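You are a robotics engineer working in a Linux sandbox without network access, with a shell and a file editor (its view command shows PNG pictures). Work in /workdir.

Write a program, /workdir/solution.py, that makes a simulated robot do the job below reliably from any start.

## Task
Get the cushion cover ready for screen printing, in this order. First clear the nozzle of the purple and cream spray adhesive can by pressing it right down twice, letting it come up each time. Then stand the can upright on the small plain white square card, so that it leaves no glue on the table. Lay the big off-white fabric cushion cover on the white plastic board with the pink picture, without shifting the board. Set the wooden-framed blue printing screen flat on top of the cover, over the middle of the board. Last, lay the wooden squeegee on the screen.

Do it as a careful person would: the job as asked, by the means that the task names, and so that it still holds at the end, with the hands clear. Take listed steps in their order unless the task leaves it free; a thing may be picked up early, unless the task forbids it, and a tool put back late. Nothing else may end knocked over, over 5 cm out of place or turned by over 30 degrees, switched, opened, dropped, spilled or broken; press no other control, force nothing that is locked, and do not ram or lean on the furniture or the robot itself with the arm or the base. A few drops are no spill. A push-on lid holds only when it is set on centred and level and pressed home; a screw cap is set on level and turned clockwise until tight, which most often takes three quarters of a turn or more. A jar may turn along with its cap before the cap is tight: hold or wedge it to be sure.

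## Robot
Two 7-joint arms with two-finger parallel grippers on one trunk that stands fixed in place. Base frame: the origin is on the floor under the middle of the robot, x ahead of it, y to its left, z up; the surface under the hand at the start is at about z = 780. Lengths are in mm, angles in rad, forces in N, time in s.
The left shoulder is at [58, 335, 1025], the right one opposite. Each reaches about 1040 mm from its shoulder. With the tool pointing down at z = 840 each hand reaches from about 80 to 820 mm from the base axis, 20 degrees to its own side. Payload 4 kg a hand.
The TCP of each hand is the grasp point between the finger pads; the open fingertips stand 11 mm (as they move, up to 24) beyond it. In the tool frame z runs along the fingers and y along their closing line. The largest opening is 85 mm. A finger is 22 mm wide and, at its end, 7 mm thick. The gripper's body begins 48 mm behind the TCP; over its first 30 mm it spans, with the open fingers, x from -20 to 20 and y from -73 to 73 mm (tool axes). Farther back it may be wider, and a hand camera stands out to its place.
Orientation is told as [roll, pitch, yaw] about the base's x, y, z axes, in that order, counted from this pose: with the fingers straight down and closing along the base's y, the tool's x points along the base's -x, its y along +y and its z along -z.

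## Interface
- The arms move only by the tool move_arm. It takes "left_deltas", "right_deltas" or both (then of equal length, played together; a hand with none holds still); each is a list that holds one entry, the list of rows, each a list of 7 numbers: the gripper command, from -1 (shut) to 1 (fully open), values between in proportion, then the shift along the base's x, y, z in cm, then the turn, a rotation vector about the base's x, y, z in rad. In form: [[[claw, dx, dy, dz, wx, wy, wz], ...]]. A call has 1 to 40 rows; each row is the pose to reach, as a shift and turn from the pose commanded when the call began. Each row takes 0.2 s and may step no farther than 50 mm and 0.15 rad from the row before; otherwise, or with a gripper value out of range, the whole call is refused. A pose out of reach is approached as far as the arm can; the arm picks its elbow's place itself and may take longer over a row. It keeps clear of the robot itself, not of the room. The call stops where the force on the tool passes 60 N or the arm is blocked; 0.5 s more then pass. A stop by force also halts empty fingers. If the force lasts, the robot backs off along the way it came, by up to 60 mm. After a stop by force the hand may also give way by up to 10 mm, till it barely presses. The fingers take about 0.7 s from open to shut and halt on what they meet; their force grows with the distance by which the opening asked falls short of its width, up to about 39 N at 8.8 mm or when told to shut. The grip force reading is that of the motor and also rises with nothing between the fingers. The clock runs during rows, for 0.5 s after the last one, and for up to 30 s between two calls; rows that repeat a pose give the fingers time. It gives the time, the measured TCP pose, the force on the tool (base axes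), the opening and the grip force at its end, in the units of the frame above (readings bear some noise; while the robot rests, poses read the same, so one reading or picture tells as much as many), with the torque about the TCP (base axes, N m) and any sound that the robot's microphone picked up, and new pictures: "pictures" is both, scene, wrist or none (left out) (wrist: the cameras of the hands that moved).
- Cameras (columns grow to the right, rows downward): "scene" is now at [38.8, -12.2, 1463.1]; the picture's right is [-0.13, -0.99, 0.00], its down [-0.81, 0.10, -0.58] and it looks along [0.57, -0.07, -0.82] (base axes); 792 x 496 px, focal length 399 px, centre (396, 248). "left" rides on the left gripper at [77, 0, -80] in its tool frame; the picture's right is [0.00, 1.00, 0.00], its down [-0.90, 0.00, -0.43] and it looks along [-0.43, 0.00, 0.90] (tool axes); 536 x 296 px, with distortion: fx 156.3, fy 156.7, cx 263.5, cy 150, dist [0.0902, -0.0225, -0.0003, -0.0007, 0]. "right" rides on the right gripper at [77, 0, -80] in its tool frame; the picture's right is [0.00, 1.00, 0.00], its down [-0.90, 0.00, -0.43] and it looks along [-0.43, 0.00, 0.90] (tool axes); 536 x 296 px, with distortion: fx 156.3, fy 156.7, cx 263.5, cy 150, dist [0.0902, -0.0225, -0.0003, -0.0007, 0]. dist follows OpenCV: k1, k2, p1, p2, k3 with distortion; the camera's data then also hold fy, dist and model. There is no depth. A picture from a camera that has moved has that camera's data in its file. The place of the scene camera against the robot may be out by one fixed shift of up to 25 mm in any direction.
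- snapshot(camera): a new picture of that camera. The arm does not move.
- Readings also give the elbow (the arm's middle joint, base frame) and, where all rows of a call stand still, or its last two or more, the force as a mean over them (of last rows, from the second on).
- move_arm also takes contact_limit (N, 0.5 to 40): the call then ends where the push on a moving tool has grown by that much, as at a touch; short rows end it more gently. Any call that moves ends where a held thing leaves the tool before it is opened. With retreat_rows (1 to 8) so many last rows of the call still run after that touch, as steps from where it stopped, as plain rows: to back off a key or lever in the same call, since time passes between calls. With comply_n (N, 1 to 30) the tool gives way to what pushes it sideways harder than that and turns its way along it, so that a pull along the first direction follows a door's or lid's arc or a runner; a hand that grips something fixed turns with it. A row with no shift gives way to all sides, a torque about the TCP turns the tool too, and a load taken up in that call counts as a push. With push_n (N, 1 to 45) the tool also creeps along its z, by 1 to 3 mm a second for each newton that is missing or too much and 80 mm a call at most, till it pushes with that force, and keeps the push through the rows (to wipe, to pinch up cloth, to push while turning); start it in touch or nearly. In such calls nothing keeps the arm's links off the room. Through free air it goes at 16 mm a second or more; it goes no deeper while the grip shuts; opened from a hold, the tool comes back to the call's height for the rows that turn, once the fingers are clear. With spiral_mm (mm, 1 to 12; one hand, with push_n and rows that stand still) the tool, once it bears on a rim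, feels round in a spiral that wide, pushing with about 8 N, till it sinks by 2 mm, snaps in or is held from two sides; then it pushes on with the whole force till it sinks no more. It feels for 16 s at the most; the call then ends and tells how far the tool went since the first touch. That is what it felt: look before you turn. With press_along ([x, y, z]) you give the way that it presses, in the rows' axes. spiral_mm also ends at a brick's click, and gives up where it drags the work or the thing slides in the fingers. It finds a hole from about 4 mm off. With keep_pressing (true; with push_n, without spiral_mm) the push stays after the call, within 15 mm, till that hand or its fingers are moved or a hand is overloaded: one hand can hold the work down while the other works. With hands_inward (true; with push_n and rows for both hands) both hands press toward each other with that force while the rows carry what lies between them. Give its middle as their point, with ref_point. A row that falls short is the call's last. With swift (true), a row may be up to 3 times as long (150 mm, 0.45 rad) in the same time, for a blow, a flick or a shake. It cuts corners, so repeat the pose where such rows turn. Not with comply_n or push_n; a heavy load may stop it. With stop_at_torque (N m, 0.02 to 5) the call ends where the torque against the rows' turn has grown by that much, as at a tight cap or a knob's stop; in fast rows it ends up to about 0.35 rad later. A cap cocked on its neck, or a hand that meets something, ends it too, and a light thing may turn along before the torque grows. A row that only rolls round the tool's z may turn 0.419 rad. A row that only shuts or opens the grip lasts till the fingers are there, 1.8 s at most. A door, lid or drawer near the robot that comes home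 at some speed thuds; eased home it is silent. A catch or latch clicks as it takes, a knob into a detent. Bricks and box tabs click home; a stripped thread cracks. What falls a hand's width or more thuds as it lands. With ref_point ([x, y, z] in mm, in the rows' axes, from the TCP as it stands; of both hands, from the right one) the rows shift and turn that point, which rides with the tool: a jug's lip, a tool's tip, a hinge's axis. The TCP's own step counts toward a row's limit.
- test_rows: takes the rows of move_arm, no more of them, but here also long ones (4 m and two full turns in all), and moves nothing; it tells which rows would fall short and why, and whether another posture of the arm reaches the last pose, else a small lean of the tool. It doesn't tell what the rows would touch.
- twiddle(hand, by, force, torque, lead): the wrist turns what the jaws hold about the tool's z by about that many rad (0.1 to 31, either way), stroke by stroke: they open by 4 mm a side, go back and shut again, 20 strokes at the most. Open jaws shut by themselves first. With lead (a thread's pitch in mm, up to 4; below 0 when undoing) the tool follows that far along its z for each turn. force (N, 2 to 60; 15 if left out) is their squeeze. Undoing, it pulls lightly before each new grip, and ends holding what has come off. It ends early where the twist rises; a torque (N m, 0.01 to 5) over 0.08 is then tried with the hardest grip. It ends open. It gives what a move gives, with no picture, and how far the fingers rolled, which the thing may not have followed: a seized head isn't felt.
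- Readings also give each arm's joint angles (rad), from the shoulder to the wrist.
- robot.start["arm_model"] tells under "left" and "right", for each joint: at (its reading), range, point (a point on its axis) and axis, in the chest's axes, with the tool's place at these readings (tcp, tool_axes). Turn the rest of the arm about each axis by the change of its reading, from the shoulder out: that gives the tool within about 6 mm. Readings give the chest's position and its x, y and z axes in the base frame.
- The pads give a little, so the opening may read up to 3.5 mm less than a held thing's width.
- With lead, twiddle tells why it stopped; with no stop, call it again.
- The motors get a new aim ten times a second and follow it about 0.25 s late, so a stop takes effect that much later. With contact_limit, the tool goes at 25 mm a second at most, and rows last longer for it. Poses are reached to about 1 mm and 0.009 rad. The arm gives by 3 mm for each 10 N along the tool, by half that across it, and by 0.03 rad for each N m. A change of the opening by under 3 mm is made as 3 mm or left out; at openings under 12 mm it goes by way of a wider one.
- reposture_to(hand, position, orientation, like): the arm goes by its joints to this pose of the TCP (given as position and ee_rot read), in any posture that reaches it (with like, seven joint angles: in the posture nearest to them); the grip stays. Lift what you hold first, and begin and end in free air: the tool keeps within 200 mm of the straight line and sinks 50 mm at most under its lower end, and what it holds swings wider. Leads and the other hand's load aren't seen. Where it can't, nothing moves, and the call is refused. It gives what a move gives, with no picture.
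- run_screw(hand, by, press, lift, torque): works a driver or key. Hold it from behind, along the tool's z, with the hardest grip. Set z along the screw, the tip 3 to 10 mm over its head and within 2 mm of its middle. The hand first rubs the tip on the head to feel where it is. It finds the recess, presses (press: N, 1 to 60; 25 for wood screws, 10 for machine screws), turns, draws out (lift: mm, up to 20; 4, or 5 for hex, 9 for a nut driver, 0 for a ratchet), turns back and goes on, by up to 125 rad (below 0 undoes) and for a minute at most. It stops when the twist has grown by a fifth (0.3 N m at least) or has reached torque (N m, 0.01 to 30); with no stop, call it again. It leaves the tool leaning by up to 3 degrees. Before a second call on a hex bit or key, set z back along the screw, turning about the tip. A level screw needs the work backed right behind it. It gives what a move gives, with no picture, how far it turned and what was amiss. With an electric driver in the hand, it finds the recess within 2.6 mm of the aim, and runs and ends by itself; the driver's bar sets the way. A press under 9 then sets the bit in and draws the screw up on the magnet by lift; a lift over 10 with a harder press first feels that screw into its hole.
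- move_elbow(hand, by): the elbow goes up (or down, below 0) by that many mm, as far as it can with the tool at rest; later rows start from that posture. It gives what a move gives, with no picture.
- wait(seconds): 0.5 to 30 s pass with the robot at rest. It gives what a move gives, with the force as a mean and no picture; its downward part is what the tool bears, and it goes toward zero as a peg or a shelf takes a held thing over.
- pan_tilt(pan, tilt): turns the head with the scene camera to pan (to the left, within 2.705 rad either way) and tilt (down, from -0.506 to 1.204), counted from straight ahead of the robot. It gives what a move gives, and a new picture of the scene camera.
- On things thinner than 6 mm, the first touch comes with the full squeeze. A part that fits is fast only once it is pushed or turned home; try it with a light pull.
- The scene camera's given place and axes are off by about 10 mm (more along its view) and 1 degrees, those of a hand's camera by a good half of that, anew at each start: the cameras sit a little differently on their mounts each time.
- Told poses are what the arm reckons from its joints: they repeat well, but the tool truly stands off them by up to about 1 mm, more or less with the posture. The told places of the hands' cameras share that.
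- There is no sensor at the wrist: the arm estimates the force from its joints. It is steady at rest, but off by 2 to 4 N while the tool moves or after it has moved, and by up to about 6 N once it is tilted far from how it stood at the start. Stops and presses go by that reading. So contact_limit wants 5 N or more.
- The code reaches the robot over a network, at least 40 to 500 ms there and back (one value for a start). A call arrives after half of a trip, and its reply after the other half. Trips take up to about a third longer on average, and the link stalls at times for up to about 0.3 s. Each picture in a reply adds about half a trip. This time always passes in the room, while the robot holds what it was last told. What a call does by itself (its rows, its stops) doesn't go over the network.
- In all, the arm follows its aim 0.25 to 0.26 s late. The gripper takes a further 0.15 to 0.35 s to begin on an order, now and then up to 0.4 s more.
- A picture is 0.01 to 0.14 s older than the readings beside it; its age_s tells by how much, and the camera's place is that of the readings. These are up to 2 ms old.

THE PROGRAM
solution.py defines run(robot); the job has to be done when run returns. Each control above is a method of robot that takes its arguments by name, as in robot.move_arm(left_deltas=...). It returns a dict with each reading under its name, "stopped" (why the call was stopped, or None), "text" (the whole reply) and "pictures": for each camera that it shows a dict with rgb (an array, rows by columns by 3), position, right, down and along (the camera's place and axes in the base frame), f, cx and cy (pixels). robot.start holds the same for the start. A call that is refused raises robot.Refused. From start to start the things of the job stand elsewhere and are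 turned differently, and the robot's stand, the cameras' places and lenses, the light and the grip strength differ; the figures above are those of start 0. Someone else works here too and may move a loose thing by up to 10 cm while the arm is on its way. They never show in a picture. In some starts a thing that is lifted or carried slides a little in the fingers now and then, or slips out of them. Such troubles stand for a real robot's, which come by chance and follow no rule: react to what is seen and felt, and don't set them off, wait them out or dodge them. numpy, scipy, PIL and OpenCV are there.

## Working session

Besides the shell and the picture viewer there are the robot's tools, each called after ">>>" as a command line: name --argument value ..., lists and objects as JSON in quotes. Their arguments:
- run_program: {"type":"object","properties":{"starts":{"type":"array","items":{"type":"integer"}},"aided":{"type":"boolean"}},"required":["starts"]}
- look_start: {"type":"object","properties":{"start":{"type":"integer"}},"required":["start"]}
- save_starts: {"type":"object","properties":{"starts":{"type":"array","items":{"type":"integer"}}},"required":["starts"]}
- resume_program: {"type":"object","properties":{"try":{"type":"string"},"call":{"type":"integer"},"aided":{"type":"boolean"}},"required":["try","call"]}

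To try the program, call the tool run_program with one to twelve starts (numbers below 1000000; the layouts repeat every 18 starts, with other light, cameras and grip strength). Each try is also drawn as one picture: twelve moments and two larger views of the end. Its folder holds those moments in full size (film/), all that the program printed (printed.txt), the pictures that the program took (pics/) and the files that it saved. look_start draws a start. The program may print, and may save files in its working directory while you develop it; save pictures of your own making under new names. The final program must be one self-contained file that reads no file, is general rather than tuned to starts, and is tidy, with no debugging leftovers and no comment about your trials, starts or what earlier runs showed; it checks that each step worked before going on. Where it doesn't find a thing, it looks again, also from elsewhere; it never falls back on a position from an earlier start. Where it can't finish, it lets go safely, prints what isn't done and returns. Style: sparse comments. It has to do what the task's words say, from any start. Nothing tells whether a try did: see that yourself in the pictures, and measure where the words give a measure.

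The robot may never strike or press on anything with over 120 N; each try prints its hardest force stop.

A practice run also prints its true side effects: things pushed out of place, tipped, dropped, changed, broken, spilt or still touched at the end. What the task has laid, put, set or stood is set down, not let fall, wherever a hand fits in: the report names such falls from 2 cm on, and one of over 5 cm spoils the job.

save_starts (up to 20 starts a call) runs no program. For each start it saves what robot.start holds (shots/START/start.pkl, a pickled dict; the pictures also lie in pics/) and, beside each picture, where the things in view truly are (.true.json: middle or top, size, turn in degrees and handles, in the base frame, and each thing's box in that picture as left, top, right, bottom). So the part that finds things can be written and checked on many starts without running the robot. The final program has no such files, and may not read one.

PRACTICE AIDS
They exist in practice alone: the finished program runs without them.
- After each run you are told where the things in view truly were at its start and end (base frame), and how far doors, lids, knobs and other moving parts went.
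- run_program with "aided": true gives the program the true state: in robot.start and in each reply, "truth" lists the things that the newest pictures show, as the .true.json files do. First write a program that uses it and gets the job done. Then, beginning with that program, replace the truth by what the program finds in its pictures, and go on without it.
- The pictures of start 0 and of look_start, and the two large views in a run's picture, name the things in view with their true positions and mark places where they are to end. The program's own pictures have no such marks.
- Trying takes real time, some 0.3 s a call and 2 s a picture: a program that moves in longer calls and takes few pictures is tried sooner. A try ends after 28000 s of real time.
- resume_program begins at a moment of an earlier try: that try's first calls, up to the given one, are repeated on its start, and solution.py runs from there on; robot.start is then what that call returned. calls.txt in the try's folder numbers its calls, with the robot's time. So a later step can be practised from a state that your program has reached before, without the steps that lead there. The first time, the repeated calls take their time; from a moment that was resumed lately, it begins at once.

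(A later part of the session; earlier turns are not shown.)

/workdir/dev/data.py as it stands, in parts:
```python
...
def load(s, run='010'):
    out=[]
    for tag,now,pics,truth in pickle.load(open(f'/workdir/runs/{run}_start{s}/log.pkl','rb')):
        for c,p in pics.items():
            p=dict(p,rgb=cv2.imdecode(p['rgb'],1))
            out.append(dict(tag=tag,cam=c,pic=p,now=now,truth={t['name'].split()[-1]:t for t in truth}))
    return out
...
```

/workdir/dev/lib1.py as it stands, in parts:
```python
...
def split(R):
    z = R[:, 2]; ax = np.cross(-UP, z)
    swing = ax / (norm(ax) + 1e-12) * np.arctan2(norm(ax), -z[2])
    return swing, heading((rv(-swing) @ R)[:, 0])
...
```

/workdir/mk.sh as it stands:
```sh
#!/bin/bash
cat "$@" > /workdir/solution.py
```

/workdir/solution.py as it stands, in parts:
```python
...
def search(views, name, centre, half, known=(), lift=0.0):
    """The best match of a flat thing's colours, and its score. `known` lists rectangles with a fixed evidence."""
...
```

```bash
cd /workdir && ./mk.sh src/[a-j]_*.py && python - <<'EOF'
import ast,re,collections
src=open('solution.py').read(); t=ast.parse(src)
names=collections.Counter(re.findall(r'[A-Za-z_]\w*',src))
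defs=set()
for n in ast.walk(t):
    if isinstance(n,(ast.FunctionDef,ast.ClassDef)): defs.add(n.name)
    elif isinstance(n,ast.Name) and isinstance(n.ctx,ast.Store): defs.add(n.id)
    elif isinstance(n,ast.Attribute) and isinstance(n.ctx,ast.Store): defs.add(n.attr)
    elif isinstance(n,ast.alias): defs.add(n.asname or n.name)
print('once:',[d for d in defs if names[d]<2])
for f in ast.walk(t):
    if isinstance(f,ast.FunctionDef):
        loads={n.id for n in ast.walk(f) if isinstance(n,ast.Name) and isinstance(n.ctx,ast.Load)}
        stores={n.id for n in ast.walk(f) if isinstance(n,ast.Name) and isinstance(n.ctx,ast.Store)}|{a.arg for a in f.args.args}
        u=stores-loads-{'_','self'}
        if u: print(f.name,u)
print(max(map(len,src.splitlines())), len(src.splitlines()))
print([l for l in src.splitlines() if re.search(r'open\(|pickle|truth|TODO|print\(',l)])
print([l.strip() for l in src.splitlines() if '#' in l and '-----' not in l])
print(re.findall(r'\n{4,}',src))
EOF
python -W error -c "import solution"; md5sum solution.py
```

```text
once: ['__getitem__', 'run', '__setitem__']
120 1676
['        print(f"The hands could not be taken away: {trouble}.")', '            print(f"Trouble: {trouble}.")', '        print(f"Not done: {\'; \'.join(STEPS[step] for step in todo)}.")']
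["FRONT = 120.0  # what lies nearer may touch the arms' columns", '# The patches of colour on each flat thing; the first one gives the edges.', 'FULL_PRESS = 17.0  # N; the nozzle clicks well before its stop', '# The hand now hides much of the can, so this view is heeded only once.', "# The opening to come with, the width held, the fingertips' height, the height carried, and the places", "# to hold: point, twist and roll in the thing's own axes, and a cost. The squeegee is held by its", "# handle's back and by the low step above its blade.", '# A pinch has one finger on the cloth at `point`, the other `jaw` farther `out`, beyond the edge.', '# The arms hide much of the cover: a doubt that the free view did not bear out is not raised again.', 'except Exception as trouble:  # whatever the cause, nothing may stay in the hands']
['\n\n\n\n', '\n\n\n\n']
8fbed3f8719bc7f109a3523fbb4d2268  solution.py
```

```bash
cd /workdir && python - <<'EOF'
import glob
for f in glob.glob('src/*.py'):
    s=open(f).read(); open(f,'w').write(s.rstrip('\n')+'\n')
EOF
./mk.sh src/[a-j]_*.py; python -c "
import re; s=open('solution.py').read(); print(re.findall(r'\n{4,}',s), len(s.splitlines()))"; python -W error -c "import solution"; md5sum solution.py; cp solution.py /tmp/final_candidate1.py
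```

```text
[] 1674
e74b33b55e1588a6336f0c7b7b408920  solution.py
```

>>> run_program --starts '[504,505,506,507,508,509,510,511,512]'

```text
start 504: the program ran to its end; ended at 285 s after 188 calls; force stops 0; side effects: none; picture: runs/033_start504/film.png
truly, at the start (base frame, mm): spray nozzle middle [784.0, 55.0, 1009.0], slid to -0.0 (shut 0.0, open 3.0); spray adhesive can middle [784.0, 55.0, 888.0], turned -113.0 degrees; test card middle [983.0, -60.0, 781.0], turned 106.0 degrees; calico cushion cover middle [483.0, -464.0, 781.0], its own corners [[726.0, -703.0, 782.0], [727.0, -233.0, 781.0], [240.0, -233.0, 782.0], [239.0, -700.0, 782.0]], 100% lying open; plastic board middle [446.0, -48.0, 781.0], turned -101.0 degrees; printing screen middle [399.0, 346.0, 791.0], turned -1.0 degrees; squeegee middle [690.0, 244.0, 791.0], turned 90.0 degrees
truly, at the end (base frame, mm): spray nozzle middle [961.0, -72.0, 1010.0], slid to -0.0 (shut 0.0, open 3.0); spray adhesive can middle [961.0, -72.0, 890.0], turned -126.0 degrees; test card middle [983.0, -60.0, 781.0], turned 106.0 degrees; calico cushion cover middle [459.0, -35.0, 783.0], its own corners [[704.0, -269.0, 781.0], [683.0, 175.0, 781.0], [237.0, 185.0, 781.0], [218.0, -272.0, 783.0]], 100% lying open; printing screen middle [445.0, -50.0, 795.0], turned 79.0 degrees; squeegee middle [446.0, -50.0, 796.0], turned 94.0 degrees
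truly, parts that move: spray nozzle slides from 0 (shut) to 3 (open) mm: -0 at the start, -0 to 3 on the way, -0 at the end

start 505: the program ran to its end; ended at 260 s after 176 calls; force stops 0; side effects: none; picture: runs/033_start505/film.png
truly, at the start (base frame, mm): spray nozzle middle [777.0, -10.0, 1009.0], slid to -0.0 (shut 0.0, open 3.0); spray adhesive can middle [777.0, -10.0, 888.0], turned 164.0 degrees; test card middle [970.0, -135.0, 781.0], turned 21.0 degrees; calico cushion cover middle [433.0, -364.0, 781.0], its own corners [[676.0, -603.0, 782.0], [677.0, -133.0, 781.0], [190.0, -133.0, 782.0], [189.0, -600.0, 782.0]], 100% lying open; plastic board middle [395.0, 49.0, 781.0], turned -97.0 degrees; printing screen middle [466.0, 659.0, 791.0], turned 83.0 degrees; squeegee middle [640.0, 344.0, 791.0], turned 90.0 degrees
truly, at the end (base frame, mm): spray nozzle middle [958.0, -126.0, 1010.0], slid to -0.0 (shut 0.0, open 3.0); spray adhesive can middle [958.0, -126.0, 890.0], turned 153.0 degrees; test card middle [970.0, -135.0, 781.0], turned 20.0 degrees; calico cushion cover middle [400.0, 53.0, 783.0], its own corners [[640.0, -186.0, 783.0], [607.0, 259.0, 781.0], [178.0, 285.0, 785.0], [153.0, -178.0, 783.0]], 100% lying open; printing screen middle [397.0, 50.0, 795.0], turned 83.0 degrees; squeegee middle [398.0, 47.0, 796.0], turned 84.0 degrees; masking tape roll middle [443.0, -679.0, 803.0], turned 110.0 degrees
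truly, parts that move: spray nozzle slides from 0 (shut) to 3 (open) mm: -0 at the start, -0 to 3 on the way, -0 at the end

start 506: the program ran to its end; ended at 380 s after 190 calls; force stops 0; side effects: none; picture: runs/033_start506/film.png
truly, at the start (base frame, mm): spray nozzle middle [733.0, -6.0, 1009.0], slid to -0.0 (shut 0.0, open 3.0); spray adhesive can middle [733.0, -6.0, 888.0], turned 80.0 degrees; test card middle [887.0, -199.0, 781.0], turned -4.0 degrees; calico cushion cover middle [433.0, -364.0, 781.0], its own corners [[676.0, -603.0, 782.0], [677.0, -133.0, 781.0], [191.0, -133.0, 782.0], [189.0, -600.0, 782.0]], 100% lying open; plastic board middle [346.0, 60.0, 781.0], turned 94.0 degrees; printing screen middle [400.0, 500.0, 791.0], turned -171.0 degrees; squeegee middle [640.0, 344.0, 791.0], turned 90.0 degrees
truly, at the end (base frame, mm): spray nozzle middle [888.0, -194.0, 1010.0], slid to -0.0 (shut 0.0, open 3.0); spray adhesive can middle [888.0, -194.0, 890.0], turned 64.0 degrees; test card middle [887.0, -199.0, 781.0], turned -4.0 degrees; calico cushion cover middle [371.0, 77.0, 782.0], its own corners [[612.0, -161.0, 781.0], [607.0, 297.0, 794.0], [151.0, 304.0, 758.0], [128.0, -154.0, 766.0]], 100% lying open; printing screen middle [345.0, 62.0, 795.0], turned 95.0 degrees; squeegee middle [343.0, 64.0, 796.0], turned 140.0 degrees; masking tape roll middle [444.0, -679.0, 803.0], turned 110.0 degrees
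truly, parts that move: spray nozzle slides from 0 (shut) to 3 (open) mm: -0 at the start, -0 to 3 on the way, -0 at the end

start 507: the program ran to its end; ended at 356 s after 252 calls; force stops 0; side effects: none; picture: runs/033_start507/film.png
truly, at the start (base frame, mm): spray nozzle middle [750.0, 95.0, 1009.0], slid to -0.0 (shut 0.0, open 3.0); spray adhesive can middle [750.0, 95.0, 888.0], turned -80.0 degrees; test card middle [993.0, -157.0, 781.0], turned -12.0 degrees; calico cushion cover middle [433.0, -514.0, 781.0], its own corners [[676.0, -753.0, 782.0], [677.0, -283.0, 781.0], [190.0, -283.0, 782.0], [189.0, -750.0, 782.0]], 100% lying open; plastic board middle [353.0, -7.0, 781.0], turned 149.0 degrees; printing screen middle [374.0, 494.0, 791.0], turned -171.0 degrees; squeegee middle [640.0, 194.0, 791.0], turned 90.0 degrees
truly, at the end (base frame, mm): spray adhesive can middle [970.0, -171.0, 890.0], turned -107.0 degrees; test card middle [993.0, -157.0, 781.0], turned -12.0 degrees; calico cushion cover middle [363.0, 5.0, 781.0], its own corners [[604.0, -235.0, 781.0], [599.0, 224.0, 781.0], [160.0, 228.0, 742.0], [121.0, -225.0, 759.0]], 99% lying open; plastic board middle [353.0, -7.0, 781.0], turned 149.0 degrees; printing screen middle [353.0, -5.0, 795.0], turned 149.0 degrees; squeegee middle [355.0, -5.0, 796.0], turned 133.0 degrees
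truly, parts that move: spray nozzle slides from 0 (shut) to 3 (open) mm: -0 at the start, -0 to 3 on the way, -0 at the end

start 508: the program ran to its end; ended at 371 s after 229 calls; force stops 0; side effects: none; picture: runs/033_start508/film.png
truly, at the start (base frame, mm): spray nozzle middle [797.0, 188.0, 1009.0], slid to -0.0 (shut 0.0, open 3.0); spray adhesive can middle [797.0, 188.0, 888.0], turned -154.0 degrees; test card middle [805.0, -9.0, 781.0], turned -82.0 degrees; calico cushion cover middle [433.0, -314.0, 781.0], its own corners [[676.0, -553.0, 782.0], [677.0, -83.0, 781.0], [191.0, -83.0, 782.0], [189.0, -550.0, 782.0]], 100% lying open; plastic board middle [331.0, 171.0, 781.0], turned -91.0 degrees; printing screen middle [306.0, 647.0, 791.0], turned -168.0 degrees; squeegee middle [640.0, 394.0, 791.0], turned 90.0 degrees
truly, at the end (base frame, mm): spray nozzle middle [807.0, -7.0, 1010.0], slid to -0.0 (shut 0.0, open 3.0); spray adhesive can middle [807.0, -7.0, 890.0], turned -166.0 degrees; test card middle [805.0, -9.0, 781.0], turned -82.0 degrees; calico cushion cover middle [363.0, 177.0, 782.0], its own corners [[604.0, -61.0, 783.0], [596.0, 400.0, 784.0], [138.0, 403.0, 760.0], [120.0, -54.0, 764.0]], 100% lying open; printing screen middle [333.0, 172.0, 795.0], turned 88.0 degrees; squeegee middle [334.0, 172.0, 796.0], turned 148.0 degrees; masking tape roll middle [443.0, -629.0, 803.0], turned 110.0 degrees
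truly, parts that move: spray nozzle slides from 0 (shut) to 3 (open) mm: -0 at the start, -0 to 3 on the way, -0 at the end

start 509: the program ran to its end; ended at 345 s after 173 calls; force stops 0; side effects: none; picture: runs/033_start509/film.png
truly, at the start (base frame, mm): spray nozzle middle [874.0, 157.0, 1009.0], slid to -0.0 (shut 0.0, open 3.0); spray adhesive can middle [874.0, 157.0, 888.0], turned 114.0 degrees; test card middle [987.0, -42.0, 781.0], turned -118.0 degrees; calico cushion cover middle [483.0, -414.0, 781.0], its own corners [[726.0, -653.0, 782.0], [727.0, -183.0, 781.0], [240.0, -183.0, 782.0], [239.0, -650.0, 782.0]], 100% lying open; plastic board middle [488.0, -16.0, 781.0], turned -94.0 degrees; printing screen middle [400.0, 568.0, 791.0], turned -23.0 degrees; squeegee middle [690.0, 294.0, 791.0], turned 90.0 degrees
truly, at the end (base frame, mm): spray nozzle middle [952.0, -62.0, 1010.0], slid to -0.0 (shut 0.0, open 3.0); spray adhesive can middle [952.0, -62.0, 890.0], turned 99.0 degrees; test card middle [987.0, -42.0, 781.0], turned -118.0 degrees; calico cushion cover middle [479.0, -6.0, 783.0], its own corners [[719.0, -247.0, 783.0], [717.0, 204.0, 782.0], [262.0, 216.0, 784.0], [232.0, -236.0, 783.0]], 99% lying open; printing screen middle [489.0, -15.0, 795.0], turned -94.0 degrees; squeegee middle [492.0, -17.0, 796.0], turned 87.0 degrees; masking tape roll middle [493.0, -729.0, 803.0], turned 110.0 degrees
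truly, parts that move: spray nozzle slides from 0 (shut) to 3 (open) mm: -0 at the start, -0 to 3 on the way, -0 at the end

start 510: the program ran to its end; ended at 255 s after 179 calls; force stops 0; side effects: none; picture: runs/033_start510/film.png
truly, at the start (base frame, mm): spray nozzle middle [850.0, 275.0, 1009.0], slid to -0.0 (shut 0.0, open 3.0); spray adhesive can middle [850.0, 275.0, 888.0], turned 119.0 degrees; test card middle [862.0, -97.0, 781.0], turned -99.0 degrees; calico cushion cover middle [483.0, -314.0, 781.0], its own corners [[726.0, -553.0, 782.0], [727.0, -83.0, 781.0], [240.0, -83.0, 782.0], [239.0, -550.0, 782.0]], 100% lying open; plastic board middle [496.0, 134.0, 781.0], turned 90.0 degrees; printing screen middle [403.0, 565.0, 791.0], turned 179.0 degrees; squeegee middle [690.0, 394.0, 791.0], turned 90.0 degrees
truly, at the end (base frame, mm): spray nozzle middle [865.0, -98.0, 1010.0], slid to -0.0 (shut 0.0, open 3.0); spray adhesive can middle [865.0, -98.0, 890.0], turned 94.0 degrees; test card middle [862.0, -97.0, 781.0], turned -99.0 degrees; calico cushion cover middle [479.0, 147.0, 782.0], its own corners [[714.0, -99.0, 782.0], [720.0, 358.0, 781.0], [257.0, 378.0, 781.0], [227.0, -79.0, 783.0]], 100% lying open; printing screen middle [493.0, 131.0, 795.0], turned -90.0 degrees; squeegee middle [494.0, 130.0, 796.0], turned 90.0 degrees; masking tape roll middle [493.0, -629.0, 803.0], turned 110.0 degrees
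truly, parts that move: spray nozzle slides from 0 (shut) to 3 (open) mm: -0 at the start, -0 to 3 on the way, -0 at the end

start 511: the program ran to its end; ended at 285 s after 194 calls; force stops 0; side effects: none; picture: runs/033_start511/film.png
truly, at the start (base frame, mm): spray nozzle middle [768.0, 181.0, 1009.0], slid to -0.0 (shut 0.0, open 3.0); spray adhesive can middle [768.0, 181.0, 888.0], turned 19.0 degrees; test card middle [943.0, 56.0, 781.0], turned -1.0 degrees; calico cushion cover middle [483.0, -314.0, 781.0], its own corners [[726.0, -553.0, 782.0], [727.0, -83.0, 781.0], [240.0, -83.0, 782.0], [239.0, -550.0, 782.0]], 100% lying open; plastic board middle [496.0, 134.0, 781.0], turned 90.0 degrees; printing screen middle [378.0, 553.0, 791.0], turned 25.0 degrees; squeegee middle [690.0, 394.0, 791.0], turned 90.0 degrees
truly, at the end (base frame, mm): spray adhesive can middle [945.0, 55.0, 890.0], turned 30.0 degrees; test card middle [943.0, 56.0, 781.0], turned -2.0 degrees; calico cushion cover middle [486.0, 137.0, 783.0], its own corners [[727.0, -99.0, 784.0], [690.0, 357.0, 781.0], [274.0, 370.0, 781.0], [240.0, -91.0, 788.0]], 98% lying open; printing screen middle [494.0, 133.0, 795.0], turned -90.0 degrees; squeegee middle [495.0, 132.0, 796.0], turned 120.0 degrees; masking tape roll middle [493.0, -629.0, 803.0], turned 110.0 degrees
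truly, parts that move: spray nozzle slides from 0 (shut) to 3 (open) mm: -0 at the start, -0 to 3 on the way, -0 at the end

start 512: the program ran to its end; ended at 387 s after 197 calls; force stops 0; side effects: none; picture: runs/033_start512/film.png
truly, at the start (base frame, mm): spray nozzle middle [751.0, 1.0, 1009.0], slid to -0.0 (shut 0.0, open 3.0); spray adhesive can middle [751.0, 1.0, 888.0], turned 90.0 degrees; test card middle [850.0, -409.0, 781.0], turned -12.0 degrees; calico cushion cover middle [433.0, -414.0, 781.0], its own corners [[676.0, -653.0, 782.0], [677.0, -183.0, 781.0], [190.0, -183.0, 782.0], [189.0, -650.0, 782.0]], 100% lying open; plastic board middle [481.0, 14.0, 781.0], turned 91.0 degrees; printing screen middle [371.0, 547.0, 791.0], turned -84.0 degrees; squeegee middle [640.0, 294.0, 791.0], turned 90.0 degrees
truly, at the end (base frame, mm): spray nozzle middle [850.0, -405.0, 1010.0], slid to -0.0 (shut 0.0, open 3.0); spray adhesive can middle [850.0, -406.0, 890.0], turned 57.0 degrees; test card middle [850.0, -409.0, 781.0], turned -12.0 degrees; calico cushion cover middle [474.0, 21.0, 782.0], its own corners [[715.0, -219.0, 783.0], [704.0, 243.0, 794.0], [248.0, 250.0, 787.0], [228.0, -211.0, 782.0]], 100% lying open; printing screen middle [481.0, 13.0, 795.0], turned -89.0 degrees; squeegee middle [483.0, 12.0, 796.0], turned 92.0 degrees
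truly, parts that move: spray nozzle slides from 0 (shut) to 3 (open) mm: -0 at the start, -0 to 3 on the way, -0 at the end
```

>>> run_program --starts '[513,514,515,516,517,518,519,520,521]'

```text
start 513: the program ran to its end; ended at 393 s after 213 calls; force stops 0; side effects: none; picture: runs/034_start513/film.png
truly, at the start (base frame, mm): spray nozzle middle [814.0, 149.0, 1009.0], slid to -0.0 (shut 0.0, open 3.0); spray adhesive can middle [814.0, 149.0, 888.0], turned 68.0 degrees; test card middle [900.0, -113.0, 781.0], turned -21.0 degrees; calico cushion cover middle [483.0, -364.0, 781.0], its own corners [[726.0, -603.0, 782.0], [727.0, -133.0, 781.0], [240.0, -133.0, 782.0], [239.0, -600.0, 782.0]], 100% lying open; plastic board middle [529.0, 46.0, 781.0], turned 88.0 degrees; printing screen middle [389.0, 475.0, 791.0], turned 38.0 degrees; squeegee middle [690.0, 344.0, 791.0], turned 90.0 degrees
truly, at the end (base frame, mm): spray nozzle middle [902.0, -110.0, 1010.0], slid to -0.0 (shut 0.0, open 3.0); spray adhesive can middle [902.0, -110.0, 890.0], turned 49.0 degrees; test card middle [900.0, -113.0, 781.0], turned -21.0 degrees; calico cushion cover middle [516.0, 52.0, 782.0], its own corners [[755.0, -189.0, 783.0], [753.0, 271.0, 785.0], [288.0, 285.0, 781.0], [268.0, -177.0, 786.0]], 100% lying open; printing screen middle [524.0, 45.0, 795.0], turned 73.0 degrees; squeegee middle [523.0, 43.0, 796.0], turned -2.0 degrees; masking tape roll middle [493.0, -679.0, 803.0], turned 110.0 degrees
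truly, parts that move: spray nozzle slides from 0 (shut) to 3 (open) mm: -0 at the start, -0 to -0 on the way, -0 at the end

start 514: the program ran to its end; ended at 295 s after 183 calls; force stops 0; side effects: none; picture: runs/034_start514/film.png
truly, at the start (base frame, mm): spray nozzle middle [920.0, 75.0, 1009.0], slid to -0.0 (shut 0.0, open 3.0); spray adhesive can middle [920.0, 75.0, 888.0], turned 165.0 degrees; test card middle [698.0, -25.0, 781.0], turned 0.0 degrees; calico cushion cover middle [433.0, -364.0, 781.0], its own corners [[676.0, -603.0, 782.0], [677.0, -133.0, 781.0], [190.0, -133.0, 781.0], [189.0, -600.0, 782.0]], 100% lying open; plastic board middle [336.0, 96.0, 781.0], turned 94.0 degrees; printing screen middle [396.0, 434.0, 791.0], turned 90.0 degrees; squeegee middle [640.0, 344.0, 791.0], turned 90.0 degrees
truly, at the end (base frame, mm): spray nozzle middle [742.0, -26.0, 1010.0], slid to -0.0 (shut 0.0, open 3.0); spray adhesive can middle [742.0, -26.0, 890.0], turned 153.0 degrees; test card middle [698.0, -25.0, 781.0], turned -1.0 degrees; calico cushion cover middle [367.0, 112.0, 782.0], its own corners [[607.0, -129.0, 782.0], [605.0, 334.0, 782.0], [148.0, 336.0, 759.0], [122.0, -119.0, 769.0]], 100% lying open; plastic board middle [336.0, 96.0, 781.0], turned 94.0 degrees; printing screen middle [337.0, 98.0, 795.0], turned 94.0 degrees; squeegee middle [337.0, 97.0, 796.0], turned 94.0 degrees; masking tape roll middle [443.0, -679.0, 803.0], turned 110.0 degrees
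truly, parts that move: spray nozzle slides from 0 (shut) to 3 (open) mm: -0 at the start, -0 to 3 on the way, -0 at the end

start 515: the program ran to its end; ended at 308 s after 181 calls; force stops 0; side effects: none; picture: runs/034_start515/film.png
truly, at the start (base frame, mm): spray nozzle middle [790.0, 160.0, 1009.0], slid to -0.0 (shut 0.0, open 3.0); spray adhesive can middle [790.0, 160.0, 888.0], turned 30.0 degrees; test card middle [860.0, -159.0, 781.0], turned 12.0 degrees; calico cushion cover middle [483.0, -314.0, 781.0], its own corners [[726.0, -553.0, 782.0], [727.0, -83.0, 781.0], [240.0, -83.0, 782.0], [239.0, -550.0, 782.0]], 100% lying open; plastic board middle [496.0, 134.0, 781.0], turned 90.0 degrees; printing screen middle [400.0, 599.0, 791.0], turned -104.0 degrees; squeegee middle [690.0, 394.0, 791.0], turned 90.0 degrees
truly, at the end (base frame, mm): spray nozzle middle [862.0, -157.0, 1010.0], slid to -0.0 (shut 0.0, open 3.0); spray adhesive can middle [862.0, -157.0, 890.0], turned 5.0 degrees; test card middle [860.0, -159.0, 781.0], turned 12.0 degrees; calico cushion cover middle [483.0, 146.0, 782.0], its own corners [[722.0, -96.0, 784.0], [724.0, 364.0, 782.0], [256.0, 375.0, 781.0], [235.0, -85.0, 783.0]], 100% lying open; printing screen middle [497.0, 134.0, 795.0], turned -90.0 degrees; squeegee middle [499.0, 132.0, 796.0], turned 91.0 degrees; masking tape roll middle [493.0, -629.0, 803.0], turned 110.0 degrees
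truly, parts that move: spray nozzle slides from 0 (shut) to 3 (open) mm: -0 at the start, -0 to 3 on the way, -0 at the end

start 516: the program ran to its end; ended at 291 s after 205 calls; force stops 0; side effects: none; picture: runs/034_start516/film.png
truly, at the start (base frame, mm): spray nozzle middle [767.0, -87.0, 1009.0], slid to -0.0 (shut 0.0, open 3.0); spray adhesive can middle [767.0, -87.0, 888.0], turned 163.0 degrees; test card middle [1009.0, -97.0, 781.0], turned -24.0 degrees; calico cushion cover middle [483.0, -364.0, 781.0], its own corners [[726.0, -603.0, 782.0], [727.0, -133.0, 781.0], [240.0, -133.0, 782.0], [239.0, -600.0, 782.0]], 100% lying open; plastic board middle [496.0, 84.0, 781.0], turned 90.0 degrees; printing screen middle [416.0, 413.0, 791.0], turned 90.0 degrees; squeegee middle [690.0, 344.0, 791.0], turned 90.0 degrees
truly, at the end (base frame, mm): spray adhesive can middle [964.0, -93.0, 890.0], turned 159.0 degrees; test card middle [1009.0, -97.0, 781.0], turned -24.0 degrees; calico cushion cover middle [481.0, 90.0, 783.0], its own corners [[721.0, -150.0, 782.0], [691.0, 305.0, 781.0], [264.0, 326.0, 781.0], [234.0, -138.0, 784.0]], 99% lying open; printing screen middle [496.0, 81.0, 795.0], turned 90.0 degrees; squeegee middle [498.0, 80.0, 796.0], turned 90.0 degrees; masking tape roll middle [493.0, -679.0, 803.0], turned 110.0 degrees
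truly, parts that move: spray nozzle slides from 0 (shut) to 3 (open) mm: -0 at the start, -0 to 3 on the way, -0 at the end

start 517: the program ran to its end; ended at 318 s after 189 calls; force stops 0; side effects: none; picture: runs/034_start517/film.png
truly, at the start (base frame, mm): spray nozzle middle [803.0, 121.0, 1009.0], slid to -0.0 (shut 0.0, open 3.0); spray adhesive can middle [803.0, 121.0, 888.0], turned 5.0 degrees; test card middle [1007.0, -10.0, 781.0], turned -156.0 degrees; calico cushion cover middle [533.0, -314.0, 781.0], its own corners [[776.0, -553.0, 782.0], [777.0, -83.0, 781.0], [290.0, -83.0, 782.0], [289.0, -550.0, 782.0]], 100% lying open; plastic board middle [546.0, 134.0, 781.0], turned 90.0 degrees; printing screen middle [467.0, 519.0, 791.0], turned -172.0 degrees; squeegee middle [740.0, 394.0, 791.0], turned 90.0 degrees
truly, at the end (base frame, mm): spray adhesive can middle [972.0, -31.0, 890.0], turned -8.0 degrees; test card middle [1007.0, -10.0, 781.0], turned -156.0 degrees; calico cushion cover middle [535.0, 138.0, 783.0], its own corners [[779.0, -98.0, 783.0], [767.0, 363.0, 781.0], [309.0, 365.0, 782.0], [292.0, -96.0, 783.0]], 100% lying open; printing screen middle [542.0, 132.0, 795.0], turned -105.0 degrees; squeegee middle [543.0, 132.0, 796.0], turned 90.0 degrees; masking tape roll middle [543.0, -629.0, 803.0], turned 110.0 degrees
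truly, parts that move: spray nozzle slides from 0 (shut) to 3 (open) mm: -0 at the start, -0 to 3 on the way, -0 at the end

start 518: the program ran to its end; ended at 310 s after 200 calls; force stops 0; side effects: none; picture: runs/034_start518/film.png
truly, at the start (base frame, mm): spray nozzle middle [938.0, 134.0, 1009.0], slid to -0.0 (shut 0.0, open 3.0); spray adhesive can middle [938.0, 134.0, 888.0], turned -154.0 degrees; test card middle [919.0, -56.0, 781.0], turned -68.0 degrees; calico cushion cover middle [433.0, -314.0, 781.0], its own corners [[676.0, -553.0, 782.0], [677.0, -83.0, 781.0], [190.0, -83.0, 782.0], [189.0, -550.0, 782.0]], 100% lying open; plastic board middle [356.0, 177.0, 781.0], turned -90.0 degrees; printing screen middle [464.0, 663.0, 791.0], turned 90.0 degrees; squeegee middle [640.0, 394.0, 791.0], turned 90.0 degrees
truly, at the end (base frame, mm): spray nozzle middle [909.0, -50.0, 1010.0], slid to -0.0 (shut 0.0, open 3.0); spray adhesive can middle [909.0, -50.0, 890.0], turned -166.0 degrees; test card middle [919.0, -56.0, 781.0], turned -68.0 degrees; calico cushion cover middle [365.0, 183.0, 781.0], its own corners [[609.0, -55.0, 782.0], [602.0, 408.0, 786.0], [147.0, 406.0, 749.0], [138.0, -49.0, 745.0]], 100% lying open; printing screen middle [355.0, 178.0, 795.0], turned 91.0 degrees; squeegee middle [357.0, 178.0, 796.0], turned 91.0 degrees; masking tape roll middle [443.0, -629.0, 803.0], turned 110.0 degrees
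truly, parts that move: spray nozzle slides from 0 (shut) to 3 (open) mm: -0 at the start, -0 to 3 on the way, -0 at the end

start 519: the program ran to its end; ended at 267 s after 187 calls; force stops 0; side effects: none; picture: runs/034_start519/film.png
truly, at the start (base frame, mm): spray nozzle middle [776.0, -62.0, 1009.0], slid to -0.0 (shut 0.0, open 3.0); spray adhesive can middle [776.0, -62.0, 888.0], turned 99.0 degrees; test card middle [1009.0, -262.0, 781.0], turned -86.0 degrees; calico cushion cover middle [433.0, -514.0, 781.0], its own corners [[676.0, -753.0, 782.0], [677.0, -283.0, 781.0], [190.0, -283.0, 782.0], [189.0, -750.0, 782.0]], 100% lying open; plastic board middle [361.0, -64.0, 781.0], turned -90.0 degrees; printing screen middle [346.0, 371.0, 791.0], turned -166.0 degrees; squeegee middle [640.0, 194.0, 791.0], turned 90.0 degrees
truly, at the end (base frame, mm): spray nozzle middle [982.0, -261.0, 1010.0], slid to -0.0 (shut 0.0, open 3.0); spray adhesive can middle [982.0, -261.0, 890.0], turned 83.0 degrees; test card middle [1009.0, -262.0, 781.0], turned -86.0 degrees; calico cushion cover middle [369.0, -54.0, 781.0], its own corners [[612.0, -293.0, 781.0], [603.0, 164.0, 781.0], [155.0, 169.0, 751.0], [142.0, -284.0, 746.0]], 99% lying open; printing screen middle [360.0, -66.0, 795.0], turned -90.0 degrees; squeegee middle [363.0, -68.0, 796.0], turned 90.0 degrees
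truly, parts that move: spray nozzle slides from 0 (shut) to 3 (open) mm: -0 at the start, -0 to 3 on the way, -0 at the end

start 520: the program ran to its end; ended at 274 s after 185 calls; force stops 0; side effects: none; picture: runs/034_start520/film.png
truly, at the start (base frame, mm): spray nozzle middle [561.0, -107.0, 1009.0], slid to -0.0 (shut 0.0, open 3.0); spray adhesive can middle [561.0, -107.0, 888.0], turned -6.0 degrees; test card middle [328.0, 132.0, 781.0], turned 30.0 degrees; calico cushion cover middle [867.0, 514.0, 781.0], its own corners [[624.0, 753.0, 782.0], [623.0, 283.0, 781.0], [1110.0, 283.0, 782.0], [1111.0, 750.0, 782.0]], 100% lying open; plastic board middle [905.0, 121.0, 781.0], turned 93.0 degrees; printing screen middle [947.0, -326.0, 791.0], turned 88.0 degrees; squeegee middle [660.0, -194.0, 791.0], turned -90.0 degrees
truly, at the end (base frame, mm): spray nozzle middle [327.0, 132.0, 1010.0], slid to -0.0 (shut 0.0, open 3.0); spray adhesive can middle [327.0, 132.0, 890.0], turned -41.0 degrees; test card middle [328.0, 132.0, 781.0], turned 29.0 degrees; calico cushion cover middle [884.0, 109.0, 783.0], its own corners [[637.0, 339.0, 782.0], [675.0, -129.0, 781.0], [1110.0, -120.0, 781.0], [1124.0, 346.0, 784.0]], 97% lying open; printing screen middle [908.0, 122.0, 795.0], turned 92.0 degrees; squeegee middle [908.0, 121.0, 796.0], turned 16.0 degrees
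truly, parts that move: spray nozzle slides from 0 (shut) to 3 (open) mm: -0 at the start, -0 to 3 on the way, -0 at the end

start 521: the program ran to its end; ended at 333 s after 210 calls; force stops 0; side effects: none; picture: runs/034_start521/film.png
truly, at the start (base frame, mm): spray nozzle middle [830.0, -15.0, 1009.0], slid to -0.0 (shut 0.0, open 3.0); spray adhesive can middle [830.0, -15.0, 888.0], turned 172.0 degrees; test card middle [966.0, -178.0, 781.0], turned 4.0 degrees; calico cushion cover middle [433.0, -364.0, 781.0], its own corners [[676.0, -603.0, 782.0], [677.0, -133.0, 781.0], [190.0, -133.0, 782.0], [189.0, -600.0, 782.0]], 100% lying open; plastic board middle [404.0, 57.0, 781.0], turned -84.0 degrees; printing screen middle [297.0, 498.0, 791.0], turned 4.0 degrees; squeegee middle [640.0, 344.0, 791.0], turned 90.0 degrees
truly, at the end (base frame, mm): spray nozzle middle [967.0, -175.0, 1010.0], slid to -0.0 (shut 0.0, open 3.0); spray adhesive can middle [967.0, -175.0, 890.0], turned 159.0 degrees; test card middle [966.0, -178.0, 781.0], turned 4.0 degrees; calico cushion cover middle [410.0, 60.0, 783.0], its own corners [[649.0, -176.0, 786.0], [608.0, 264.0, 781.0], [218.0, 282.0, 781.0], [162.0, -166.0, 783.0]], 98% lying open; printing screen middle [405.0, 57.0, 795.0], turned -84.0 degrees; squeegee middle [407.0, 57.0, 797.0], turned 96.0 degrees; masking tape roll middle [443.0, -679.0, 803.0], turned 110.0 degrees
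truly, parts that move: spray nozzle slides from 0 (shut) to 3 (open) mm: -0 at the start, -0 to 3 on the way, -0 at the end
```

```bash
cd /workdir && cat runs/03[34]_start*/printed.txt; ls runs/034_start513; sed -n 1,45p runs/034_start513/calls.txt | cut -c1-170; python - <<'EOF'
import glob,cv2,numpy as np
ims=[]
for d in sorted(glob.glob('/workdir/runs/03[34]_start*')):
    im=cv2.imread(sorted(glob.glob(d+'/pics/*scene.png'))[-1])[90:480,220:570]
    im=cv2.resize(im,None,fx=0.8,fy=0.8,interpolation=cv2.INTER_AREA)
    cv2.putText(im,d[-3:],(5,20),0,0.7,(0,255,255),2); ims.append(im)
cv2.imwrite('/tmp/m.png',np.vstack([np.hstack(ims[i:i+6]) for i in range(0,18,6)]))
EOF
```

```text
calls.txt
film
film.png
pics
printed.txt
solution.py
1 1.4 s pan_tilt
2 6.3 s reposture_to
3 10.2 s reposture_to
4 10.6 s snapshot
5 11.3 s snapshot
6 14.1 s reposture_to
7 16.8 s reposture_to
8 17.2 s snapshot
9 18.0 s snapshot
10 18.6 s snapshot
11 30.4 s reposture_to
12 34.4 s reposture_to
13 34.8 s snapshot
14 35.5 s snapshot
15 36.3 s snapshot
16 39.5 s move_arm
17 40.0 s snapshot
18 40.7 s snapshot
19 41.3 s snapshot
20 45.0 s move_arm
21 46.6 s move_arm
22 49.9 s move_arm
23 51.4 s move_arm
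24 53.7 s move_arm
25 57.9 s reposture_to
26 61.9 s reposture_to
27 65.8 s reposture_to
28 69.6 s reposture_to
29 70.1 s snapshot
30 70.8 s snapshot
31 71.5 s snapshot
32 73.6 s move_arm
33 74.2 s snapshot
34 74.8 s snapshot
35 75.4 s snapshot
36 78.0 s move_arm
37 80.2 s move_arm
38 80.7 s snapshot
39 83.3 s move_arm
40 83.7 s snapshot
41 84.3 s snapshot
42 85.0 s snapshot
43 88.8 s move_arm
44 89.4 s snapshot
45 90.2 s snapshot
```

View /tmp/m.png

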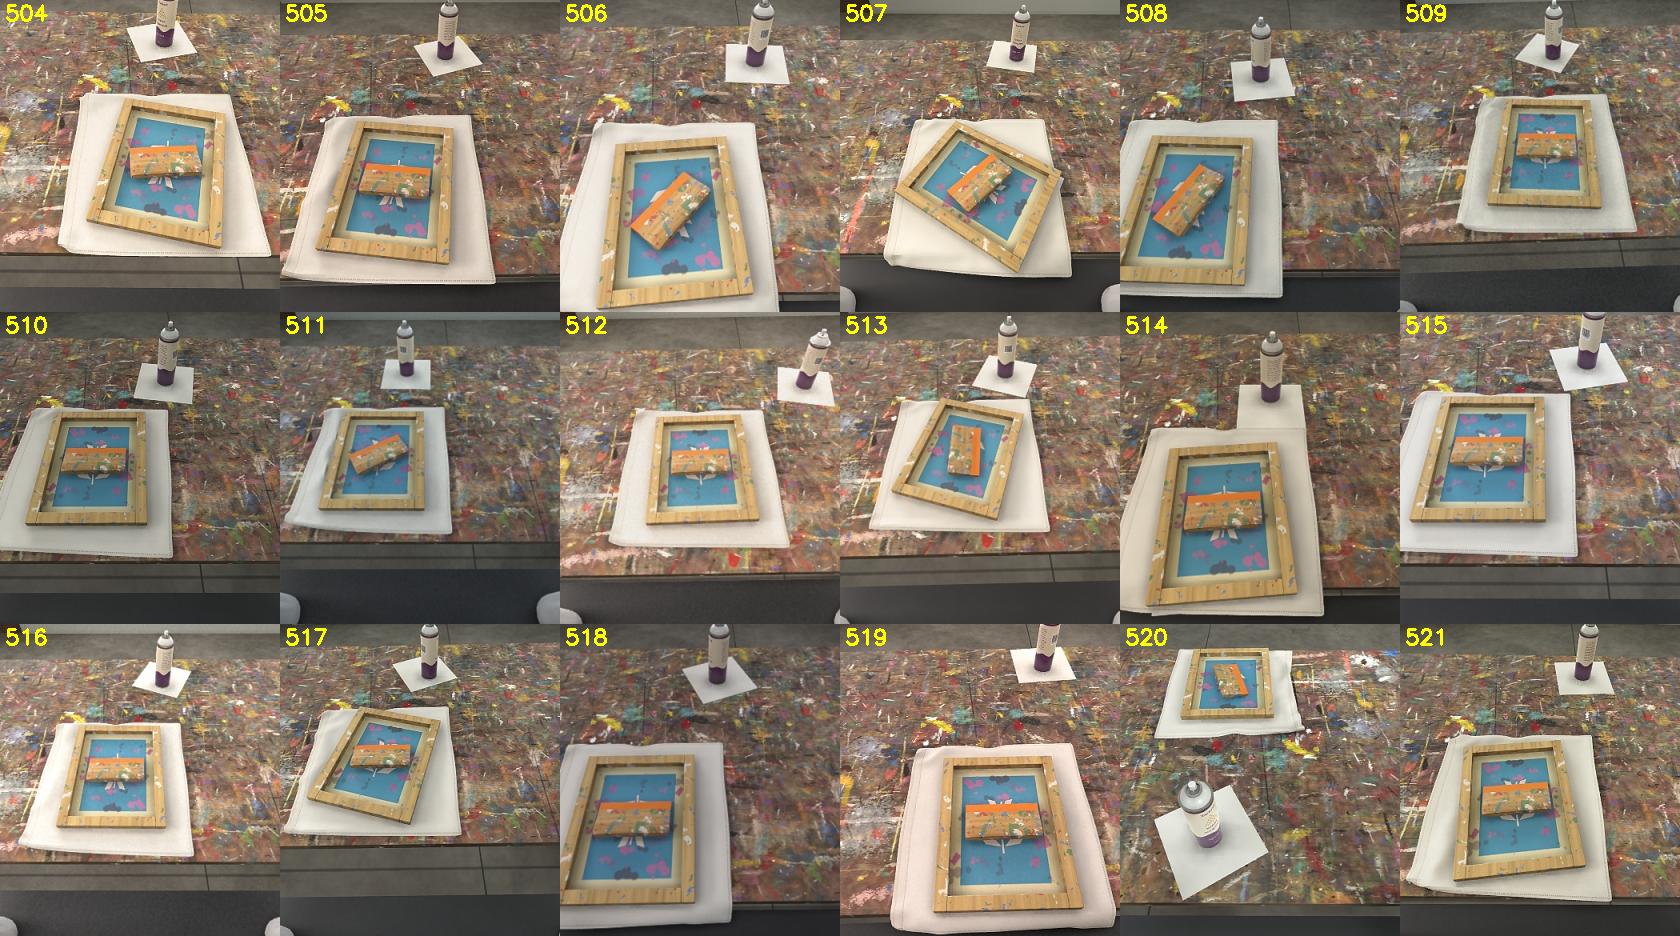

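```bash
cd /workdir && cut -d' ' -f4- runs/03[34]_start*/calls.txt | sort | uniq -c; cat > solution.py <<'EOF'
def run(robot):
    s = robot.start
    print(s["text"][:700])
    r = robot.snapshot(camera="scene")
    print([t for t in r.get("truth", []) if "nozzle" in str(t)])
EOF
```

```text
   1383 move_arm
     18 pan_tilt
    426 reposture_to
   1628 snapshot
     76 test_rows
```

>>> resume_program --try "034_start513" --call 20 --aided true

```text
start 513: the program ran to its end; ended at 46 s after 1 calls; force stops 0; side effects: spray button was pressed out of turn; spray button is still touched; picture: runs/035_start513/film.png
truly, at the start (base frame, mm): spray nozzle middle [814.0, 149.0, 1009.0], slid to -0.0 (shut 0.0, open 3.0); spray adhesive can middle [814.0, 149.0, 888.0], turned 68.0 degrees; test card middle [900.0, -113.0, 781.0], turned -21.0 degrees; calico cushion cover middle [483.0, -364.0, 781.0], its own corners [[726.0, -603.0, 782.0], [727.0, -133.0, 781.0], [240.0, -133.0, 782.0], [239.0, -600.0, 782.0]], 100% lying open; plastic board middle [529.0, 46.0, 781.0], turned 88.0 degrees; printing screen middle [389.0, 475.0, 791.0], turned 38.0 degrees; squeegee middle [690.0, 344.0, 791.0], turned 90.0 degrees
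truly, at the end (base frame, mm): spray nozzle middle [815.0, 149.0, 1006.0], slid to 3.0 (shut 0.0, open 3.0); spray adhesive can middle [815.0, 149.0, 889.0], turned 68.0 degrees; test card middle [900.0, -113.0, 781.0], turned -21.0 degrees; calico cushion cover middle [483.0, -364.0, 781.0], its own corners [[726.0, -603.0, 782.0], [727.0, -133.0, 781.0], [240.0, -133.0, 782.0], [239.0, -600.0, 782.0]], 100% lying open; plastic board middle [529.0, 46.0, 781.0], turned 88.0 degrees; printing screen middle [389.0, 475.0, 791.0], turned 38.0 degrees; squeegee middle [690.0, 344.0, 791.0], turned 90.0 degrees; masking tape roll middle [493.0, -679.0, 803.0], turned 110.0 degrees
truly, parts that move: spray nozzle slides from 0 (shut) to 3 (open) mm: -0 at the start, -0 to 3 on the way, 3 at the end
time_s: 45.0
left_position: [807.8, 149.9, 1023.3]
left_ee_rot: [-3.114, 1.534, -0.202]
left_contact_force: [-2.5, -2.6, 23.0]
left_mean force: [-2.5, -2.66, 22.77]
left_wrist_torque: [0.07, 0.42, 0.29]
left_width: 0.0
left_finger_force: 30.2
left_joint angles: [0.23, 0.876, -0.01, 1.813, -0.005, -1.154, 0.01]
left_elbow: [375.9, 262.1, 1294.0]
right_position: [518.9, -450.2, 1150.2]
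right_ee_rot: [-0.002, 0.655, -2.895]
right_contact_force: [-1.8, 0.4, 2.7]
right_mean force: [-1.71, 0.37, 2.64]
right_wrist_torque: [0.02, 0.07, -0.09]
right_width: 85.3
right_finger_force: 0.1
right_joint angles: [-0.468, 0.03, 0.08, 1.7, -0.548, 0.995, 1.0]
right_elbow: [69.1, -341.0, 1445.0]
left joints all
[{'name': 'spray nozzle', 'centre': [815.0, 149.0, 1006.0], 'handles': [[815.0, 149.0, 1013.0]], 'moves': 'slides', 'axis': [0.0, 0.0, -1.0], 'now': 3.0, 'shut_open': [0.0, 3.0]}]
```

>>> resume_program --try "034_start513" --call 22 --aided true

```text
start 513: the program ran to its end; ended at 51 s after 1 calls; force stops 0; side effects: spray button is still touched; picture: runs/036_start513/film.png
truly, at the start (base frame, mm): spray nozzle middle [814.0, 149.0, 1009.0], slid to -0.0 (shut 0.0, open 3.0); spray adhesive can middle [814.0, 149.0, 888.0], turned 68.0 degrees; test card middle [900.0, -113.0, 781.0], turned -21.0 degrees; calico cushion cover middle [483.0, -364.0, 781.0], its own corners [[726.0, -603.0, 782.0], [727.0, -133.0, 781.0], [240.0, -133.0, 782.0], [239.0, -600.0, 782.0]], 100% lying open; plastic board middle [529.0, 46.0, 781.0], turned 88.0 degrees; printing screen middle [389.0, 475.0, 791.0], turned 38.0 degrees; squeegee middle [690.0, 344.0, 791.0], turned 90.0 degrees
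truly, at the end (base frame, mm): spray adhesive can middle [815.0, 149.0, 889.0], turned 68.0 degrees; test card middle [900.0, -113.0, 781.0], turned -21.0 degrees; calico cushion cover middle [483.0, -364.0, 781.0], its own corners [[726.0, -603.0, 782.0], [727.0, -133.0, 781.0], [240.0, -133.0, 782.0], [239.0, -600.0, 782.0]], 100% lying open; plastic board middle [529.0, 46.0, 781.0], turned 88.0 degrees; printing screen middle [389.0, 475.0, 791.0], turned 38.0 degrees; squeegee middle [690.0, 344.0, 791.0], turned 90.0 degrees; masking tape roll middle [493.0, -679.0, 803.0], turned 110.0 degrees
truly, parts that move: spray nozzle slides from 0 (shut) to 3 (open) mm: -0 at the start, -0 to -0 on the way, -0 at the end
time_s: 49.9
left_position: [808.3, 149.0, 1023.3]
left_ee_rot: [-3.109, 1.534, -0.206]
left_contact_force: [-2.6, -3.0, 22.6]
left_mean force: [-2.56, -2.99, 22.21]
left_wrist_torque: [-0.08, 0.47, 0.2]
left_width: 0.0
left_finger_force: 30.2
left_joint angles: [0.225, 0.876, -0.012, 1.812, 0.007, -1.152, 0.007]
left_elbow: [375.9, 263.1, 1294.0]
right_position: [518.9, -450.2, 1150.2]
right_ee_rot: [-0.002, 0.655, -2.895]
right_contact_force: [-1.7, 0.7, 2.7]
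right_mean force: [-1.79, 0.83, 2.69]
right_wrist_torque: [-0.01, 0.11, -0.08]
right_width: 85.3
right_finger_force: 0.1
right_joint angles: [-0.468, 0.03, 0.08, 1.7, -0.548, 0.995, 1.0]
right_elbow: [69.1, -341.0, 1445.0]
left joints
[]
```

```bash
cd /workdir && cp /tmp/final_candidate1.py solution.py && md5sum solution.py
```

```text
e74b33b55e1588a6336f0c7b7b408920  solution.py
```

```bash
cd /workdir && cat runs/034_start513/pics/005_left.json | head -c 600; echo; python - <<'EOF'
import glob,json,re,collections,numpy as np
least=collections.defaultdict(list)
for f in glob.glob('runs/0[12][0-9]_start*/trace.txt'):
    if f[5:8] in('014','016','024'):
        least[int(re.search(r'start(\d+)',f).group(1))%18].append(open(f).read().count('reachable'))
for d in sorted(glob.glob('runs/03[34]_start*')):
    s=int(d[-3:]); calls=[l.split() for l in open(d+'/calls.txt') if l[0].isdigit()]
    snaps=[k for k,c in enumerate(calls) if c[3] in('snapshot','pan_tilt')]
    pics=sorted(f for f in glob.glob(d+'/pics/*.json') if '/000_' not in f)
    can=0; scr=0
    for k,p in zip(snaps,pics):
        if 'scene' in p: continue
        j=json.load(open(p)); 
        pos,down,along=(np.array(j[x]) for x in('position','down','along'))
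        x=-0.9*down-0.43*along; z=-0.43*down+0.9*along
        tcp=pos-77*x+80*z
        single=calls[k-1][3]=='move_arm'
        if single and abs(tcp[2]-920)<6 and z[2]>-0.4: can+=1
    print(s,'L%d'%(s%18),'flat grips',sum(c[3]=='test_rows' for c in calls),'earlier',sorted(least[s%18]),'can grips',can)
EOF
```

```text
{"position": [535.9, 273.4, 1193.6], "right": [-0.9649, -0.2628, -0.002], "down": [-0.2555, 0.9361, 0.242], "along": [-0.0617, 0.2339, -0.9703], "f": 156.3, "cx": 263.5, "cy": 150.0, "fy": 156.7, "dist": [0.0902, -0.0225, -0.0003, -0.0007, 0], "model": "radial", "age_s": 0.08}
504 L0 flat grips 4 earlier [] can grips 1
505 L1 flat grips 3 earlier [3, 3, 4] can grips 1
506 L2 flat grips 4 earlier [5, 5, 6, 7] can grips 1
507 L3 flat grips 5 earlier [4] can grips 3
508 L4 flat grips 6 earlier [4, 4, 5] can grips 1
509 L5 flat grips 3 earlier [4] can grips 1
510 L6 flat grips 4 earlier [4, 4] can grips 1
511 L7 flat grips 4 earlier [2, 4] can grips 1
512 L8 flat grips 3 earlier [3] can grips 2
513 L9 flat grips 5 earlier [4] can grips 1
514 L10 flat grips 4 earlier [4, 5, 5] can grips 1
515 L11 flat grips 4 earlier [4, 5] can grips 1
516 L12 flat grips 5 earlier [4] can grips 1
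517 L13 flat grips 4 earlier [5] can grips 1
518 L14 flat grips 5 earlier [4, 4] can grips 1
519 L15 flat grips 4 earlier [4, 4, 5] can grips 1
520 L16 flat grips 4 earlier [4, 4] can grips 1
521 L17 flat grips 5 earlier [4, 4] can grips 1
```

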